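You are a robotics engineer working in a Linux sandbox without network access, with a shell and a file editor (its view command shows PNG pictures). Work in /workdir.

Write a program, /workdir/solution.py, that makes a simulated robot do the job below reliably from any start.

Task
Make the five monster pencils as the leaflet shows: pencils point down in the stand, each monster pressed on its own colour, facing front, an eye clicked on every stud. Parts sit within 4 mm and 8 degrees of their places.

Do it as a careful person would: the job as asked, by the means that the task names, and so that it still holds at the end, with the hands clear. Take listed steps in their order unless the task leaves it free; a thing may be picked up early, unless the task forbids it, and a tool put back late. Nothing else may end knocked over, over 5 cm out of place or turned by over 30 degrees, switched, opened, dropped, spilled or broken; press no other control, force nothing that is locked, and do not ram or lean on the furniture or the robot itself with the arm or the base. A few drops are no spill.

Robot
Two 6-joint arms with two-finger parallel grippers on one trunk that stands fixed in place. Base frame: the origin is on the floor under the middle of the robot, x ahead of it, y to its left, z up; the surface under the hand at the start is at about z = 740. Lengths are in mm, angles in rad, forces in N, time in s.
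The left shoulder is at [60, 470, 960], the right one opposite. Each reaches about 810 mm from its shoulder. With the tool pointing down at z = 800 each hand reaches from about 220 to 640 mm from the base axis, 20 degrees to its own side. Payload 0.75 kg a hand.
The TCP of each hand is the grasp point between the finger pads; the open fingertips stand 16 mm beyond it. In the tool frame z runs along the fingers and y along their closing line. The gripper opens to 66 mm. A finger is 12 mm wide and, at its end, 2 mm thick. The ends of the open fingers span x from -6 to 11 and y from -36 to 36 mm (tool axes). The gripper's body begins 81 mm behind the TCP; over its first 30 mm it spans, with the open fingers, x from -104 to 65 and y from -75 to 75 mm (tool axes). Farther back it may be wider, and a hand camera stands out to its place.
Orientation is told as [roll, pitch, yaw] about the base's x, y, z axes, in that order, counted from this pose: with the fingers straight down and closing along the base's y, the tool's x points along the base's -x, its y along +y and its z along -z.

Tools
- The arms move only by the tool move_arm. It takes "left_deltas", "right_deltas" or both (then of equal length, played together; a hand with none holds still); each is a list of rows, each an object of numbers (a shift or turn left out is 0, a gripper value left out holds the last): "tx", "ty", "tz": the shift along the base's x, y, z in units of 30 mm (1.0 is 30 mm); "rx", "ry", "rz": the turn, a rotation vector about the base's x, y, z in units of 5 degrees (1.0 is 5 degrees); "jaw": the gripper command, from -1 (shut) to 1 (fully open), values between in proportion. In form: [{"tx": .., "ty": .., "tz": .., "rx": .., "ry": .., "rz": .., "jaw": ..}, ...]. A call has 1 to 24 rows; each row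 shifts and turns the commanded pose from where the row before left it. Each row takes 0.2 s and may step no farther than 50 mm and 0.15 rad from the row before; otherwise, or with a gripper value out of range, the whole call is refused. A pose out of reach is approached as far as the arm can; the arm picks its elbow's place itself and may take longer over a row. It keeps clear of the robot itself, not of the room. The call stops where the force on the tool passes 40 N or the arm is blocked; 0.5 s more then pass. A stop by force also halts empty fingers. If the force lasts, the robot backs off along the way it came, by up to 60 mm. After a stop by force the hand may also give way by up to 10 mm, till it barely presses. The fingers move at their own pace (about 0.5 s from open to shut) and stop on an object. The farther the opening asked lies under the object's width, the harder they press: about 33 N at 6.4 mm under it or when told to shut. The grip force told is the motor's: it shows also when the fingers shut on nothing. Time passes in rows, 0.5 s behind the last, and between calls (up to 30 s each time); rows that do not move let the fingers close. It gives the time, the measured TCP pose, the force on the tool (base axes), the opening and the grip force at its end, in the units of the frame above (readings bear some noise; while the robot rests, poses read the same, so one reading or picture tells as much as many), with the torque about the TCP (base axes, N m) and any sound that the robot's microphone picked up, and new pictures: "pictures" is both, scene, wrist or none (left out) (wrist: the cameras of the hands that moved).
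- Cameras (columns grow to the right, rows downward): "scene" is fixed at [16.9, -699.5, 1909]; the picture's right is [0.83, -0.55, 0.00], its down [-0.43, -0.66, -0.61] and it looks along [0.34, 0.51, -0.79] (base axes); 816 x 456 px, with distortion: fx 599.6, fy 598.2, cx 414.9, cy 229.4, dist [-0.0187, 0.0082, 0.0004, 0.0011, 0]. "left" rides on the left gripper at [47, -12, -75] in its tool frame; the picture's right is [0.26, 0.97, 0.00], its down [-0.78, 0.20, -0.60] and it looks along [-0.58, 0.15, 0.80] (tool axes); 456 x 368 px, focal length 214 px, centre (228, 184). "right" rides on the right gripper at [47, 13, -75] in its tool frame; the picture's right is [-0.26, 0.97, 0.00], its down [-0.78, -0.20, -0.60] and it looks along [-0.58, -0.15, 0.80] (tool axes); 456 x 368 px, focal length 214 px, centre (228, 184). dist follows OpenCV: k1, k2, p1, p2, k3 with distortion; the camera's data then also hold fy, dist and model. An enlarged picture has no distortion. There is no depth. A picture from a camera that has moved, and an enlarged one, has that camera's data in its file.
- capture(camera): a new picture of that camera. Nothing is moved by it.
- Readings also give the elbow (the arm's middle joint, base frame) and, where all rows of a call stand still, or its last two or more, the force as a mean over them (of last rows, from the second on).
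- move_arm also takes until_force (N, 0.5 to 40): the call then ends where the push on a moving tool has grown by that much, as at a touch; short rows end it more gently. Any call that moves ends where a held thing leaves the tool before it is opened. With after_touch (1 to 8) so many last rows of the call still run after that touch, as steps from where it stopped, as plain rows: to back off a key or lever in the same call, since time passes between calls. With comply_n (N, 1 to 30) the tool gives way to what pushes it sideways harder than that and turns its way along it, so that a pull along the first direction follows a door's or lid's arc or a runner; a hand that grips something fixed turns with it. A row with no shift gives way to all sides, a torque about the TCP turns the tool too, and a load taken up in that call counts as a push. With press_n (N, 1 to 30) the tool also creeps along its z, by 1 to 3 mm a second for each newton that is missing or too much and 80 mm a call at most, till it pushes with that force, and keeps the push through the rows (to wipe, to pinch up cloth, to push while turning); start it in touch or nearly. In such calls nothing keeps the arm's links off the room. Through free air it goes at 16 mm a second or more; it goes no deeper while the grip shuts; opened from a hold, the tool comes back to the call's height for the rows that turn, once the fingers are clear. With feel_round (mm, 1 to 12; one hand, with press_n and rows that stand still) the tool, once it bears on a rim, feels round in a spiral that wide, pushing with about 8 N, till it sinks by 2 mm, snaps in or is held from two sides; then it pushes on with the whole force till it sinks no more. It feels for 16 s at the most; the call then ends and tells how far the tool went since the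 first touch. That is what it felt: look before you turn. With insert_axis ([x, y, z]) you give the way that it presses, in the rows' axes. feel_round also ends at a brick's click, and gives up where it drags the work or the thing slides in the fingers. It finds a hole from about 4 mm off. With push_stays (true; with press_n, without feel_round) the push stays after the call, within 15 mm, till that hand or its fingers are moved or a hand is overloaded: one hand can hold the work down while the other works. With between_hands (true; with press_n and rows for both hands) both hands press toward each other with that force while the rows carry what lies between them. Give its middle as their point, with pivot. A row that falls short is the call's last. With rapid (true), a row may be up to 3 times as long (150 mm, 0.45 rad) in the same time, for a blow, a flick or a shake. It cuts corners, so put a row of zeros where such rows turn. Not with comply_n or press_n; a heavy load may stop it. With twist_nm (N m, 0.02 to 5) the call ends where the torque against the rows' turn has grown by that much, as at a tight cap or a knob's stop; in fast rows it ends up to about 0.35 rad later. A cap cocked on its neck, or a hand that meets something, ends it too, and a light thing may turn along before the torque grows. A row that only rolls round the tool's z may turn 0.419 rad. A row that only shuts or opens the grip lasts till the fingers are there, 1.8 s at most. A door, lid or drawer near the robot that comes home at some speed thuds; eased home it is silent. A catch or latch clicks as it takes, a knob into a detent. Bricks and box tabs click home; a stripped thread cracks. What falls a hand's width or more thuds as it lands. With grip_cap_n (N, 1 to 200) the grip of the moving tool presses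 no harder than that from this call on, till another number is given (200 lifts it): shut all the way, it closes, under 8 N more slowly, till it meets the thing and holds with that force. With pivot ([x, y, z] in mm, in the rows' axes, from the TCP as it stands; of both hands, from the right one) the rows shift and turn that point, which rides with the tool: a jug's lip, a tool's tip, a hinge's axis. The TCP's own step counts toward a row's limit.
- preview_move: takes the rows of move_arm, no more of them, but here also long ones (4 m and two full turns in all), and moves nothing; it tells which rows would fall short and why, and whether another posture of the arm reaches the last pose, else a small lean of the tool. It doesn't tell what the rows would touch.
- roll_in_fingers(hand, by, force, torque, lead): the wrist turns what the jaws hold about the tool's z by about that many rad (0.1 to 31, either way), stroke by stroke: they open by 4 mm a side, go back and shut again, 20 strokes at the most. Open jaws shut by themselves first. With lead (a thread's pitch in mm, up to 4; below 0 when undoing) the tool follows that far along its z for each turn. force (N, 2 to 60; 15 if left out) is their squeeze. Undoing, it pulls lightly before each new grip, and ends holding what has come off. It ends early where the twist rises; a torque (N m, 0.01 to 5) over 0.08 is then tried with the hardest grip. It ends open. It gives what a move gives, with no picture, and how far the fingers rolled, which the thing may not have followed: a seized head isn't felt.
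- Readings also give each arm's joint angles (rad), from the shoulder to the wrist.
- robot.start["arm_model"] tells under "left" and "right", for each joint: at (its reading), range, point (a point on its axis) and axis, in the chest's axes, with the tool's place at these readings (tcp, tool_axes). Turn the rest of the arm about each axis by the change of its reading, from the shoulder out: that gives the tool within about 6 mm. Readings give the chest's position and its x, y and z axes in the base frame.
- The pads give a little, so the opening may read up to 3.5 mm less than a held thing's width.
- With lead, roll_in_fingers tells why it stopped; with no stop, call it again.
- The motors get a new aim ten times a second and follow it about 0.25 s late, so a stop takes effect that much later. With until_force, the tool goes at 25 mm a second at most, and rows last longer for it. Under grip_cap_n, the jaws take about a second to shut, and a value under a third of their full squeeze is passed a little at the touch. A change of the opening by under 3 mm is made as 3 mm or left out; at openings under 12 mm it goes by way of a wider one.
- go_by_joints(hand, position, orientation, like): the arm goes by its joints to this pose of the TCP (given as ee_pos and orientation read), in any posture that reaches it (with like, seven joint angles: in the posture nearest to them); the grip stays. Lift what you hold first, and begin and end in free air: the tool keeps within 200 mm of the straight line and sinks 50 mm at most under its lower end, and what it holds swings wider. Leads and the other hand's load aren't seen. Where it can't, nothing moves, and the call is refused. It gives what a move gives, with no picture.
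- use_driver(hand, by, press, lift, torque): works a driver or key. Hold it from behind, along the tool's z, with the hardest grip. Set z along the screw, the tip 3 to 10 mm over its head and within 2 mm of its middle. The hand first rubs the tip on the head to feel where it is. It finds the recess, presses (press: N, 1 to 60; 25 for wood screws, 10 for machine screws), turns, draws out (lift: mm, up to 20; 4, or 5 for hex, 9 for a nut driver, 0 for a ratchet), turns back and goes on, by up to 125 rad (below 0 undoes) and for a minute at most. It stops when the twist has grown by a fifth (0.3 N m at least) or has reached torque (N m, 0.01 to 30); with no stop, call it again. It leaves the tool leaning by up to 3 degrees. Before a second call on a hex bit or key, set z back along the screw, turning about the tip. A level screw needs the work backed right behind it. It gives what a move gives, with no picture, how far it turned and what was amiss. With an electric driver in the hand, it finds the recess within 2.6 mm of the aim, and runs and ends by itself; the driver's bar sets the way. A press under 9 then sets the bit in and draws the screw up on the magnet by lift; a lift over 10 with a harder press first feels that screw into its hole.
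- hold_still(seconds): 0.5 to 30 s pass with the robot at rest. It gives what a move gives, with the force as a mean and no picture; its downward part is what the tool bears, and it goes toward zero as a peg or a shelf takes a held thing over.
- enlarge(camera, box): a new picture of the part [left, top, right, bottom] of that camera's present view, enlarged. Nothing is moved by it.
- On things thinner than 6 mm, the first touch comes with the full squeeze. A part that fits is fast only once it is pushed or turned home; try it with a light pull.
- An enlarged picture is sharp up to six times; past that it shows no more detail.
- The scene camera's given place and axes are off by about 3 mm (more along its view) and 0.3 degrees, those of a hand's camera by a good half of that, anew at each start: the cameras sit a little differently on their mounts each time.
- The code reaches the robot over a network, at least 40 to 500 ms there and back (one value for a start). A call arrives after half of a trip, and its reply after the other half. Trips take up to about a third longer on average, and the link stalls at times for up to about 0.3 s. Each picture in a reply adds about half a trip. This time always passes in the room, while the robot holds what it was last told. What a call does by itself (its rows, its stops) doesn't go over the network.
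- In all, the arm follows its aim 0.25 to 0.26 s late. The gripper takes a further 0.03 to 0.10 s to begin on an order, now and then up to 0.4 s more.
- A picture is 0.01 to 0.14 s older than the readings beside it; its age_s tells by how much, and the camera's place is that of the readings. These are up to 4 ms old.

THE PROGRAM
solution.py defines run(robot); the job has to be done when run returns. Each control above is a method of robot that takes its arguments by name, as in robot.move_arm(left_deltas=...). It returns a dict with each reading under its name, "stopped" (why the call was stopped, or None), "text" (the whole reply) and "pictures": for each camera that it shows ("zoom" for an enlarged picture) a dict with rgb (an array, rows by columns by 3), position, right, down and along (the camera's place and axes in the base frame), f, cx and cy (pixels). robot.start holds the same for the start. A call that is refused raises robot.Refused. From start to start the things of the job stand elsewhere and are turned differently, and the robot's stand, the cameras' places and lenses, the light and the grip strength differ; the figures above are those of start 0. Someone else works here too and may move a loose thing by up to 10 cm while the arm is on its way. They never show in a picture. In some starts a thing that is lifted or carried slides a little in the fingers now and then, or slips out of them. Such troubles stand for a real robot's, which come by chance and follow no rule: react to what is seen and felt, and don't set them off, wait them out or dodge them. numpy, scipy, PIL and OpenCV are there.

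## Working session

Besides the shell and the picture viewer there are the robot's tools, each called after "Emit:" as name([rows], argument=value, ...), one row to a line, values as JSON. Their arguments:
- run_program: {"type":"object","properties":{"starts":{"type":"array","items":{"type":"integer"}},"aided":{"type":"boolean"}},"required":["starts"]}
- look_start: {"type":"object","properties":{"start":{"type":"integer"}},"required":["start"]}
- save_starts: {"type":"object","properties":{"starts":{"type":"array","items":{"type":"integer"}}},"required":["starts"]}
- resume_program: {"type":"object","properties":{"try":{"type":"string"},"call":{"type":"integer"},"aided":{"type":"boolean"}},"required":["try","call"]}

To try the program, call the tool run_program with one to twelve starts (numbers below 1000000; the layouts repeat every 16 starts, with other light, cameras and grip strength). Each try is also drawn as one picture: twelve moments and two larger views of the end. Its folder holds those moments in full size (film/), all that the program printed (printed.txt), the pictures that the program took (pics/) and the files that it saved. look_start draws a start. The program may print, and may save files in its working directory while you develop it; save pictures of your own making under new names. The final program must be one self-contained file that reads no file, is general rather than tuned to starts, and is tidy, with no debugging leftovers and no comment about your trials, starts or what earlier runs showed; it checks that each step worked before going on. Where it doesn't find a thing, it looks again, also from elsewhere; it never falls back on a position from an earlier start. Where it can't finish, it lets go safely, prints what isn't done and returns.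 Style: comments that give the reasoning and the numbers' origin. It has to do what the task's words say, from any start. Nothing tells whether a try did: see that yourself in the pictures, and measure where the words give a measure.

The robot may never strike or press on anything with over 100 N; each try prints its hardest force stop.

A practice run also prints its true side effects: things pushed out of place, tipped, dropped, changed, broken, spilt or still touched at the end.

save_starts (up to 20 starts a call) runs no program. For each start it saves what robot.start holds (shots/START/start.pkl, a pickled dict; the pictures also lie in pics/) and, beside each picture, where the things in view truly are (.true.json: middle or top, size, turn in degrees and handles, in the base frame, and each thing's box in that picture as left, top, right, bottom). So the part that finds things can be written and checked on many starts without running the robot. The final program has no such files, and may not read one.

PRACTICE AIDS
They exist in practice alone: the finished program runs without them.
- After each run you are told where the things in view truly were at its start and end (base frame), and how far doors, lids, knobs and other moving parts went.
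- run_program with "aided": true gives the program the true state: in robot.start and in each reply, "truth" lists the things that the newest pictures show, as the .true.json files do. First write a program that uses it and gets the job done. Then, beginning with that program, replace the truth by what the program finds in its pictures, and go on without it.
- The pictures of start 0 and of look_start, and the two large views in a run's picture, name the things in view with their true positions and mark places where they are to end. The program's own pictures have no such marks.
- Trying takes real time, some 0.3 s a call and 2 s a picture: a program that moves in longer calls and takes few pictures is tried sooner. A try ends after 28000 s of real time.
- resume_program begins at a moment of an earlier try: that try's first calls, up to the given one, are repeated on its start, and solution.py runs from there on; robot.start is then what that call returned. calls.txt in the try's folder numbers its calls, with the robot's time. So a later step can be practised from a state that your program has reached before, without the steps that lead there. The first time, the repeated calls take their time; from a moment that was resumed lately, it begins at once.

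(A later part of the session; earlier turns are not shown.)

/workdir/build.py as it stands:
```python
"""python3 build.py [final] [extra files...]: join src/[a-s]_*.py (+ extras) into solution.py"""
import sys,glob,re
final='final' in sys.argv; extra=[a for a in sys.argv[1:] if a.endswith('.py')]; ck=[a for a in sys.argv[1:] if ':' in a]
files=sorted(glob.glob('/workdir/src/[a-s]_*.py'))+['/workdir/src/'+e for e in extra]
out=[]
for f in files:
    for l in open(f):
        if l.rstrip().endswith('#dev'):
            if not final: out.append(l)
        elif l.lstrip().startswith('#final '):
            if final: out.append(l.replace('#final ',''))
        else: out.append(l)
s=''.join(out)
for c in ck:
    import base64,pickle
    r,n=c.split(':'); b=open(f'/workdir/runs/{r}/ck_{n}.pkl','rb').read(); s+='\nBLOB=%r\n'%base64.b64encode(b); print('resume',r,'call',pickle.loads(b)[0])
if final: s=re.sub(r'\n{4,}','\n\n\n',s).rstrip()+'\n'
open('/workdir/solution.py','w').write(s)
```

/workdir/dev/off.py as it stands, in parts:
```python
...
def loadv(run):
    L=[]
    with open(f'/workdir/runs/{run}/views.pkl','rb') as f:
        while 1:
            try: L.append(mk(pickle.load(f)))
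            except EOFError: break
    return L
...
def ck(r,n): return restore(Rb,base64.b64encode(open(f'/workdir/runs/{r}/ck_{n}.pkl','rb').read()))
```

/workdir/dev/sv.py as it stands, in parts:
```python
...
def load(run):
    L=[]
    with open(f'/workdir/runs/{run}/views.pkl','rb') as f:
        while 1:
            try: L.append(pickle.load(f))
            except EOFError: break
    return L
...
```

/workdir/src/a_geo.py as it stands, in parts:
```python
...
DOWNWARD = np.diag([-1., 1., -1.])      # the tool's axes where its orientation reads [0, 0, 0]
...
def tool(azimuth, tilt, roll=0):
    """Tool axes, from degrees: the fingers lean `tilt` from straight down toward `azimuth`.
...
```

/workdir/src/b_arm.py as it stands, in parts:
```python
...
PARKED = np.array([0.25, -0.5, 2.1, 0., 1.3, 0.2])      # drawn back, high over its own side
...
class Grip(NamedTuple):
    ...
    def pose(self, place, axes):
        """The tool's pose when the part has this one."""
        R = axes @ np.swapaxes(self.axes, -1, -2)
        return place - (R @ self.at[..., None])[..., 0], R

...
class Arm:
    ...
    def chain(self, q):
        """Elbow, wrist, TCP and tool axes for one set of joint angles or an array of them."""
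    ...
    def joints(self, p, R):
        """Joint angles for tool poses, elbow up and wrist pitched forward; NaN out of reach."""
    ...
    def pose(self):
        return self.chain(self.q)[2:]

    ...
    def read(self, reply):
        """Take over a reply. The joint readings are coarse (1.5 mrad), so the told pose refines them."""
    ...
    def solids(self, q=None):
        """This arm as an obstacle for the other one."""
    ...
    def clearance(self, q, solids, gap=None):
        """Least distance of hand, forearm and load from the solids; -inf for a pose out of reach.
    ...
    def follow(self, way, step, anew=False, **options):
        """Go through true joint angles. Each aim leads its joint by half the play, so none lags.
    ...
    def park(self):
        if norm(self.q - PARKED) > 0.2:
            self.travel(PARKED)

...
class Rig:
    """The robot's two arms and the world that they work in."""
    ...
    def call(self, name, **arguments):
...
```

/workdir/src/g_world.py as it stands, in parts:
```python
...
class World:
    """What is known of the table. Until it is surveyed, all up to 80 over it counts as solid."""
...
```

View /tmp/a.png

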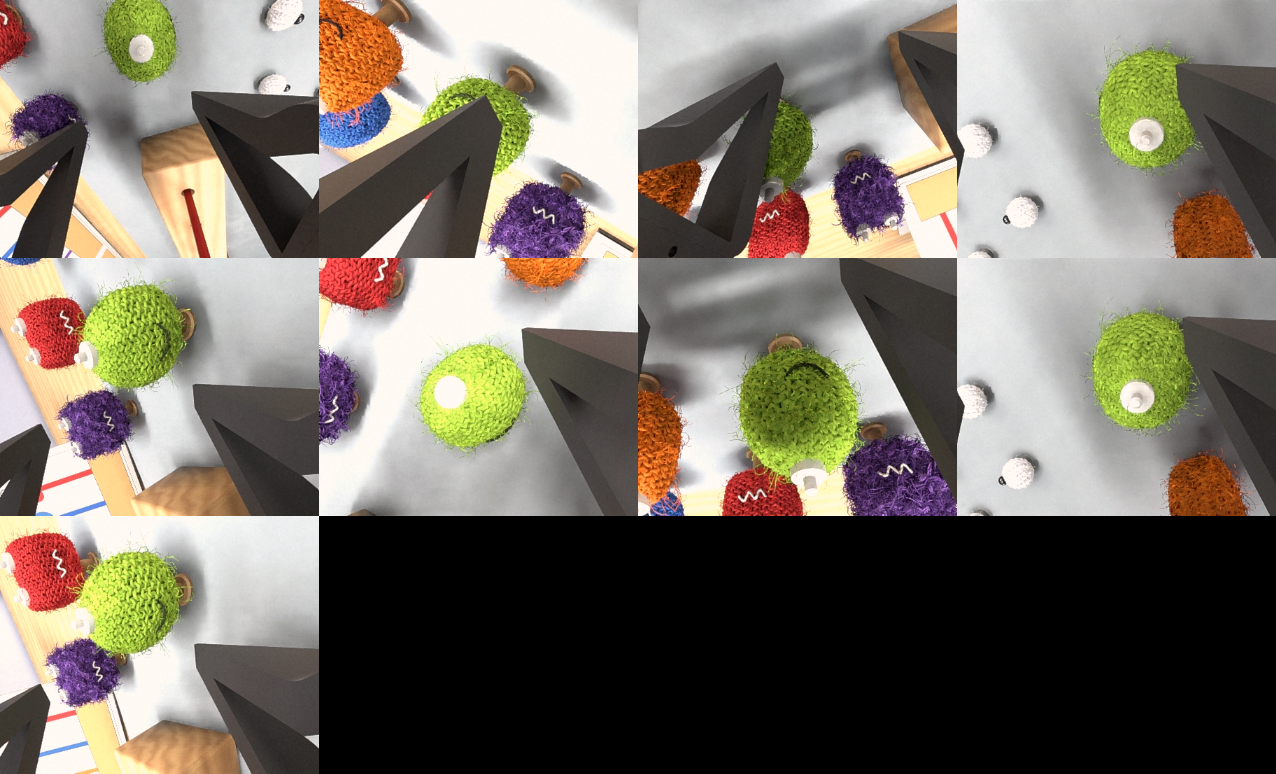

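```bash
cd /workdir; cat > /tmp/t1.py <<'EOF'
exec(open('/workdir/dev/off.py').read())
for r in '033_start96','033_start100','033_start103','033_start107':
  n=sorted(int(x[3:-4]) for x in os.listdir('/workdir/runs/'+r) if x.startswith('ck_'))
  for k in n:
    rig=ck(r,k); d=[a.aim-a.reading for a in rig.arms]
    if np.abs(d).max()>.05: print(r,k,[np.round(x*1000) for x in d],np.round(rig.arms[1].reading*100))
EOF
python3 /tmp/t1.py | head -20; sed -n 378,388p runs/033_start96/calls.txt | cut -c1-250; grep ">>" runs/033_start*/o.txt | grep -v "heard" | cut -c1-220 | head
```

```text
033_start96 370 [array([ 12., -35., -16.,  59.,  11., -48.]), array([-195.,  -28., -232.,   77.,  362.,  263.])] [ 44. -51. 234.  -9.  92.  -7.]
033_start96 378 [array([ 20.,  -5.,   9., -23., -12.,  24.]), array([ -40.,  -76., -135.,  -42.,  307.,  472.])] [ 67.  67. 109.   6.  91. -56.]
033_start96 395 [array([ 22.,   2.,   8., -25., -13.,  26.]), array([ -67., -196.,   -1.,  131.,  185.,  281.])] [ 97.  53. 164. -72. 102.  68.]
033_start103 519 [array([ -3., -51.,  21.,  10., -37.,  -7.]), array([  9.,   1.,   7., -12.,  -2.,  10.])] [ 24. -54. 210.   0. 131.  27.]
033_start103 521 [array([ -3., -57.,  28.,  10., -50.,  -7.]), array([  9.,   1.,   7., -12.,  -2.,  10.])] [ 24. -54. 210.   0. 131.  27.]
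033_start103 615 [array([ -1., -54.,  18.,   9., -30.,  -6.]), array([  9.,   1.,   7., -12.,  -2.,  10.])] [ 24. -54. 210.   0. 131.  27.]
033_start103 883 [array([ 28.,   5.,  -8., -25.,   8.,  26.]), array([  6., -51.,   7., -28., -20.,  17.])] [ 76.  47. 124.  53.  94. -83.]
033_start103 1467 [array([ 13., -32., -17., -51.,  -1.,  50.]), array([ 28.,  14.,  -5., -24.,   1.,  28.])] [ 22. -55. 211.   1. 131.  24.]
033_start103 1679 [array([ 31.,   2.,  -4., -29.,   0.,  34.]), array([  7., -12., -65.,   5.,  47., -13.])] [103.  59.  99. -38. 109.  88.]
033_start103 1733 [array([ 31.,   2.,  -4., -29.,   0.,  34.]), array([  7., -55.,  12., -15., -35.,  -3.])] [  59.   64.  106.   95.  133. -143.]
033_start107 622 [array([  0., -57.,  19., -13., -24.,   1.]), array([ 27.,  -8.,  31., -25., -21.,  27.])] [ 21. -53. 208.   5. 132.  23.]
033_start107 1217 [array([ 6., -2.,  4., -6., -1.,  6.]), array([ 10., -55.,  39.,   5., -30., -17.])] [  65.   64.  117.  105.   62. -117.]
033_start107 1317 [array([  6.,  -1.,   1., -10.,   2.,  11.]), array([ 14., -55.,  43., -21., -41.,  10.])] [ 63.  52. 121.  58.  75. -72.]
033_start107 1807 [array([-3.,  4., -5., -0.,  6.,  3.]), array([ 11., -56.,  32.,  12., -48., -25.])] [  57.   88.  129.   98.  133. -207.]
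033_start107 2197 [array([ 0.,  6., -9., -1., 13., -1.]), array([ 14., -38.,  19., -54.,  -8.,  55.])] [ 82.  58. 117. -10.  47.  31.]
378 1040.8 s enlarge
379 1047.3 s move_arm
380 1053.0 s move_arm
381 1054.5 s move_arm
382 1054.9 s enlarge
383 1061.3 s move_arm
384 1067.1 s move_arm
385 1069.0 s move_arm
386 1069.4 s enlarge
387 1071.5 s move_arm
388 1072.8 s move_arm
runs/033_start96/o.txt:    >> 399 stopped in row 16 (right hand): the force on the tool passed its limit at 40 N (the readings are from after the stop); the commanded pose is now the measured one
```

```bash
cd /workdir; awk '/== stand_pencil red/{c++} /== press_monster/{exit} c>=1' runs/033_start96/o.txt | grep -v "down\|settle\|draw" | cut -c1-140; sed -n 325,346p runs/033_start96/calls.txt | awk '{printf "%s:%s:%s ", $1,$2,substr($4,1,4)}'; ls runs/033_start96 | grep -v ck_; head -c 600 runs/033_start96/printed.txt
```

```text
== stand_pencil red pencil time 861.0
  choose 3.24 3.24 None
  grip red pencil left az 0.0 tilt 80.0 slant 0.0 xz -0.98 cost 3.24
  travel left [517.4 272.7 821.9] 1 room 25.45
   pencil line [ 0.  -0.3 14. ] 0.05 0.43
   gripped red pencil 5.9 [-0.3  0.3 -1. ] [ 0.1  0.4 -0.9] ('T', array([-4.5,  1.4, -3.5]), 0, 90)
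   lifted [ 0.3  1.8 44.5] ('T', array([-4.2,  1.3, -3. ]), 125, 91)
  travel left [ 515.  -106.9  931.8] 2 room 19.3
  face right [ 520.  -111.   857.5] 0.74
  travel right [ 531.6 -148.5  884.8] 0 room 27.0
   pencil line [-2. -0.  4.] 0.29 0.43
   hole [1.5 2.5 0. ] 0.49
  face right [ 521.5 -108.5  857.5] 1.07
  travel right [ 553.6 -120.3  890.9] 1 room 17.02
   pencil line [ -1.8   2.  -21. ] -0.26 0.47
   hole [ 0.  -0.5  0. ] 0.6
   pencil in grip [13.1  1.9  5.2] 0.14 [1.5 2.  0. ]
  travel right [ 308.1 -406.6 1049.2] 0 room 19.16
   depth [ -0.1  -0.5 -41.4]
   relaxed [ 519.5 -108.6  843.4] -40.75 [ 5.3 -8.5  0.9] 6.2 ('T', array([-3.5,  3.4,  1.4]), -28, 2)
   opened [-0.7  0.7 -2.2] 24.0 ('T', array([-3.5,  2.4,  1.4]), -28, 2)
CHECKPOINT 370 370
== check_pencil red pencil time 1007.9
  face right [ 520.  -111.   927.5] 0.87
  travel left [ 308.1  406.6 1049.2] 1 room 24.17
  travel right [ 531.  -120.6  988.3] 0 room 46.97
   top [-1.5  3.2  0.6] 0.77 ([523.0, -111.0, 842.0], -13.0, 2)
CHECKPOINT 378 378
325:901.3:move 326:907.1:move 327:912.8:move 328:915.8:move 329:921.8:move 330:926.7:move 331:927.9:move 332:934.2:move 333:939.9:move 334:944.6:move 335:945.8:move 336:948.3:move 337:954.0:move 338:959.8:move 339:961.5:move 340:962.9:move 341:964.2:move 342:965.5:move 343:967.0:move 344:968.3:move 345:969.6:move 346:971.0:move calls.txt
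film
film.png
o.txt
over.pkl
over441.pkl
over485.pkl
pics
printed.txt
solution.py
views.pkl
Trouble: the green monster is not as it should be
Trouble: the right arm was stopped: stopped in row 16 (right hand): the force on the tool passed its limit at 40 N (the readings are from after the stop); the commanded pose is now the measured one
Trouble: the green monster is not as it should be
Trouble: the green monster is not as it should be
Trouble: the green monster is not as it should be
```

```bash
cd /workdir; cat > src/t_6.py <<'EOF'
def run(robot):
    rig = Rig(robot, World()); L, Rr = rig.arms
    def show(tag, r):
        print(tag, r['stopped'], [l[:400] for l in r['text'].split('\n') if ':' not in l[:22] or not l.split(':')[0].replace(' ', '_').startswith(('left_', 'right_', 'time', 'chest'))], [k for k in r if not k.startswith(('left_', 'right_'))], (Rr.aim - Rr.reading).round(3) * 1000)
    Rr.park(); L.follow([L.joints(np.array([450., -60, 950]), tool(0, 80))], 20, anew=True, hold=2)
    q0 = Rr.q
    for goal in (Rr.joints(np.array([400., -110, 1020]), tool(60, 60)), Rr.joints(np.array([380., -60, 990]), tool(60, 60))):
        try:
            show('near', Rr.follow([goal], 20, anew=True, hold=2)); print(Rr.clearance(Rr.q, L.solids()), Rr.clearance(goal, L.solids()))
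        except Trouble as t: print(t)
        show('back', Rr.follow([q0], 20, anew=True, hold=2))
    rows = [{'tx': 1.2} for _ in range(16)]
    show('far', rig.call('move_arm', right_deltas=rows)); print(Rr.pose()[0])
    show('back', rig.call('move_arm', right_deltas=[{'tx': -1.2} for _ in range(16)])); print(Rr.pose()[0], Rr.chain(q0)[2])
    _, _, p, R = Rr.chain(PARKED)
    r = rig.call('go_by_joints', hand='right', position=p.tolist(), orientation=Rotation.from_matrix(R @ DOWNWARD).as_euler('xyz').tolist(), like=np.insert(PARKED, 2, 0).tolist()); Rr.aim = PARKED.copy(); show('joints', r)
    for q in Rr.joints(np.array([450., -250, 900]), tool(30, 40)), PARKED:
        show('then', Rr.follow([q], 20, anew=True, hold=2))
EOF
python3 build.py t_6.py
```

```text
(no output)
```

Emit:
run_program(starts=[96], aided=true)

```text
start 96: the program crashed; ended at 36 s after 8 calls; force stops 0; side effects: none; picture: runs/034_start96/film.png
truly, at the start (base frame, mm): class pencil middle [507.0, 347.0, 767.0], turned -90.0 degrees; class pencil middle [507.0, 233.0, 767.0], turned -90.0 degrees; class pencil middle [507.0, 385.0, 767.0], turned -90.0 degrees; class pencil middle [507.0, 309.0, 767.0], turned -90.0 degrees; class pencil middle [507.0, 271.0, 767.0], turned -90.0 degrees; knitted monster middle [530.0, -242.0, 792.0], turned -81.0 degrees; snap-on eye middle [442.0, -101.0, 758.0], turned -98.0 degrees; knitted monster middle [615.0, -205.0, 792.0], turned -90.0 degrees; snap-on eye middle [432.0, -172.0, 758.0], turned -107.0 degrees; snap-on eye middle [432.0, -223.0, 758.0], turned -126.0 degrees; knitted monster middle [530.0, -317.0, 792.0], turned -93.0 degrees; snap-on eye middle [432.0, -276.0, 758.0], turned -97.0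 degrees; snap-on eye middle [377.0, -145.0, 758.0], turned -126.0 degrees; knitted monster middle [615.0, -355.0, 792.0], turned -104.0 degrees; snap-on eye middle [377.0, -199.0, 758.0], turned -50.0 degrees; knitted monster middle [615.0, -280.0, 792.0], turned -85.0 degrees
truly, at the end (base frame, mm): class pencil middle [507.0, 347.0, 767.0], turned -90.0 degrees; class pencil middle [507.0, 233.0, 767.0], turned -90.0 degrees; class pencil middle [507.0, 385.0, 767.0], turned -90.0 degrees; class pencil middle [507.0, 309.0, 767.0], turned -90.0 degrees; class pencil middle [507.0, 271.0, 767.0], turned -90.0 degrees; knitted monster middle [530.0, -242.0, 792.0], turned -81.0 degrees; snap-on eye middle [442.0, -101.0, 758.0], turned -98.0 degrees; knitted monster middle [615.0, -205.0, 792.0], turned -90.0 degrees; snap-on eye middle [432.0, -172.0, 758.0], turned -107.0 degrees; snap-on eye middle [432.0, -223.0, 758.0], turned -126.0 degrees; knitted monster middle [530.0, -317.0, 792.0], turned -93.0 degrees; snap-on eye middle [432.0, -276.0, 758.0], turned -97.0 degrees; snap-on eye middle [377.0, -145.0, 758.0], turned -126.0 degrees; knitted monster middle [615.0, -355.0, 792.0], turned -104.0 degrees; snap-on eye middle [377.0, -199.0, 758.0], turned -50.0 degrees; knitted monster middle [615.0, -280.0, 792.0], turned -85.0 degrees
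near None ["right joints allow a turn about the tool's z of: [4.538, -1.571]"] ['stopped', 'text', 'time', "right joints allow a turn about the tool's z of", 'chest position', 'chest axes', 'truth', 'pictures'] [ 12.   6.  -3.   1. -30.  -3.]
[1.6] [3.6]
back None ["right joints allow a turn about the tool's z of: [2.793, -3.142]"] ['stopped', 'text', 'time', "right joints allow a turn about the tool's z of", 'chest position', 'chest axes', 'truth', 'pictures'] [  6.  -9.  15. -16.  -9.  13.]
Traceback (most recent call last):
  File "solution.py", line 2081, in run
    show('near', Rr.follow([goal], 20, anew=True, hold=2)); print(Rr.clearance(Rr.q, L.solids()), Rr.clearance(goal, L.solids()))
                 ~~~~~~~~~^^^^^^^^^^^^^^^^^^^^^^^^^^^^^^^
  File "solution.py", line 371, in follow
    aims += list(self.between(aims[-1], q - self.offset + hang + slack, min(size, 28)))
                 ~~~~~~~~~~~~^^^^^^^^^^^^^^^^^^^^^^^^^^^^^^^^^^^^^^^^^^^^^^^^^^^^^^^^^
  File "solution.py", line 303, in between
    n = int(max(norm((q1 - q0) * lever) / step, np.abs(q1 - q0).sum() / 0.145)) + 1   # a row turns 0.15 at most
        ~~~^^^^^^^^^^^^^^^^^^^^^^^^^^^^^^^^^^^^^^^^^^^^^^^^^^^^^^^^^^^^^^^^^^^^
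ValueError: cannot convert float NaN to integer
```

```bash
cd /workdir; cat > /tmp/t1.py <<'EOF'
exec(open('/workdir/dev/off.py').read())
np.set_printoptions(precision=2)
rig=ck('033_start96',312); L,Rr=rig.arms; print(Rr.aim-Rr.reading,Rr.offset)
for v in loadv('033_start96'):
    if 312<v.call<380:
        (p,R),g=v.hands[1]; q=Rr.joints(p,R); (pl,Rl),_=v.hands[0]; ql=L.joints(pl,Rl); L.reading=ql-L.offset; L.gap=6; print(v.call,p,q,'left',ql,'clear',Rr.clearance(q,L.solids()), [round(Rr.clearance(q,[s])[0]) for s in L.solids()])
EOF
python3 /tmp/t1.py; python3 - <<'EOF'
import pickle
s=pickle.load(open('/workdir/shots/0/start.pkl','rb')); m=s['arm_model']['right']
print({k:(v if k!='joints' else [(j['range']) for j in v]) for k,v in m.items()} if isinstance(m,dict) else m)
EOF
```

```text
[ 0.    0.    0.01 -0.01 -0.01  0.01] [-0.    0.   -0.    0.01  0.01  0.01]
316 [ 305.05 -407.11 1060.85] [ 0.25 -0.53  2.09  0.01  1.31  0.2 ] left [0.37 0.75 1.21 0.08 1.32 0.36] clear [613.39] [662, 629, 637, 613, 663, 684, 699, 647, 653, 695, 686]
331 [ 532.05 -147.57  888.51] [ 0.44  0.55  1.52  0.79  0.69 -2.05] left [ 0.97  0.9   1.12 -2.39  0.36  2.47] clear [29.63] [395, 128, 72, 48, 30, 44, 35, 90, 99, 47, 70]
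335 [ 554.07 -119.65  892.22] [ 0.44  1.13  0.35  0.55  1.64 -2.36] left [ 0.97  0.91  1.12 -2.39  0.36  2.47] clear [29.26] [414, 149, 90, 72, 39, 32, 29, 106, 116, 60, 86]
378 [534.65 -77.49 919.59] [ 0.67  0.68  1.09  0.07  0.92 -0.55] left [ 0.23 -0.53  2.09  0.03  1.31  0.17] clear [421.24] [604, 498, 469, 421, 442, 451, 456, 490, 491, 442, 467]
{'at': [0.90722, 0.3098, 0.0, 1.41232, 0.00017, 1.43361, 0.906], 'range': [[-3.05433, 3.05433], [-1.81514, 1.22173], [0.0, 0.0], [0.03491, 3.10669], [-3.05433, 3.05433], [-1.8326, 2.19911], [-3.05433, 3.05433]], 'point': [[60.0, -470.0, -48.0], [60.0, -470.0, 0.0], [60.0, -470.0, 0.0], [151.3, -353.3, 267.6], [273.1, -197.5, 237.4], [334.0, -119.6, 222.3], [333.0, -120.8, 117.6]], 'axis': [[0.0, 0.0, 1.0], [-0.7878, 0.616, 0.0], [0.0, 0.0, 0.0], [-0.7878, 0.616, 0.0], [0.6089, 0.7788, -0.1508], [-0.7877, 0.616, 0.0001], [-0.0088, -0.011, -0.9999]], 'slides': [False, False, False, False, False, False, False], 'tcp': [332.3, -121.8, 22.6], 'tool_axes': [[-1.0, -0.0003, 0.008], [-0.0004, 0.9999, -0.011], [-0.008, -0.011, -0.9999]]}
```

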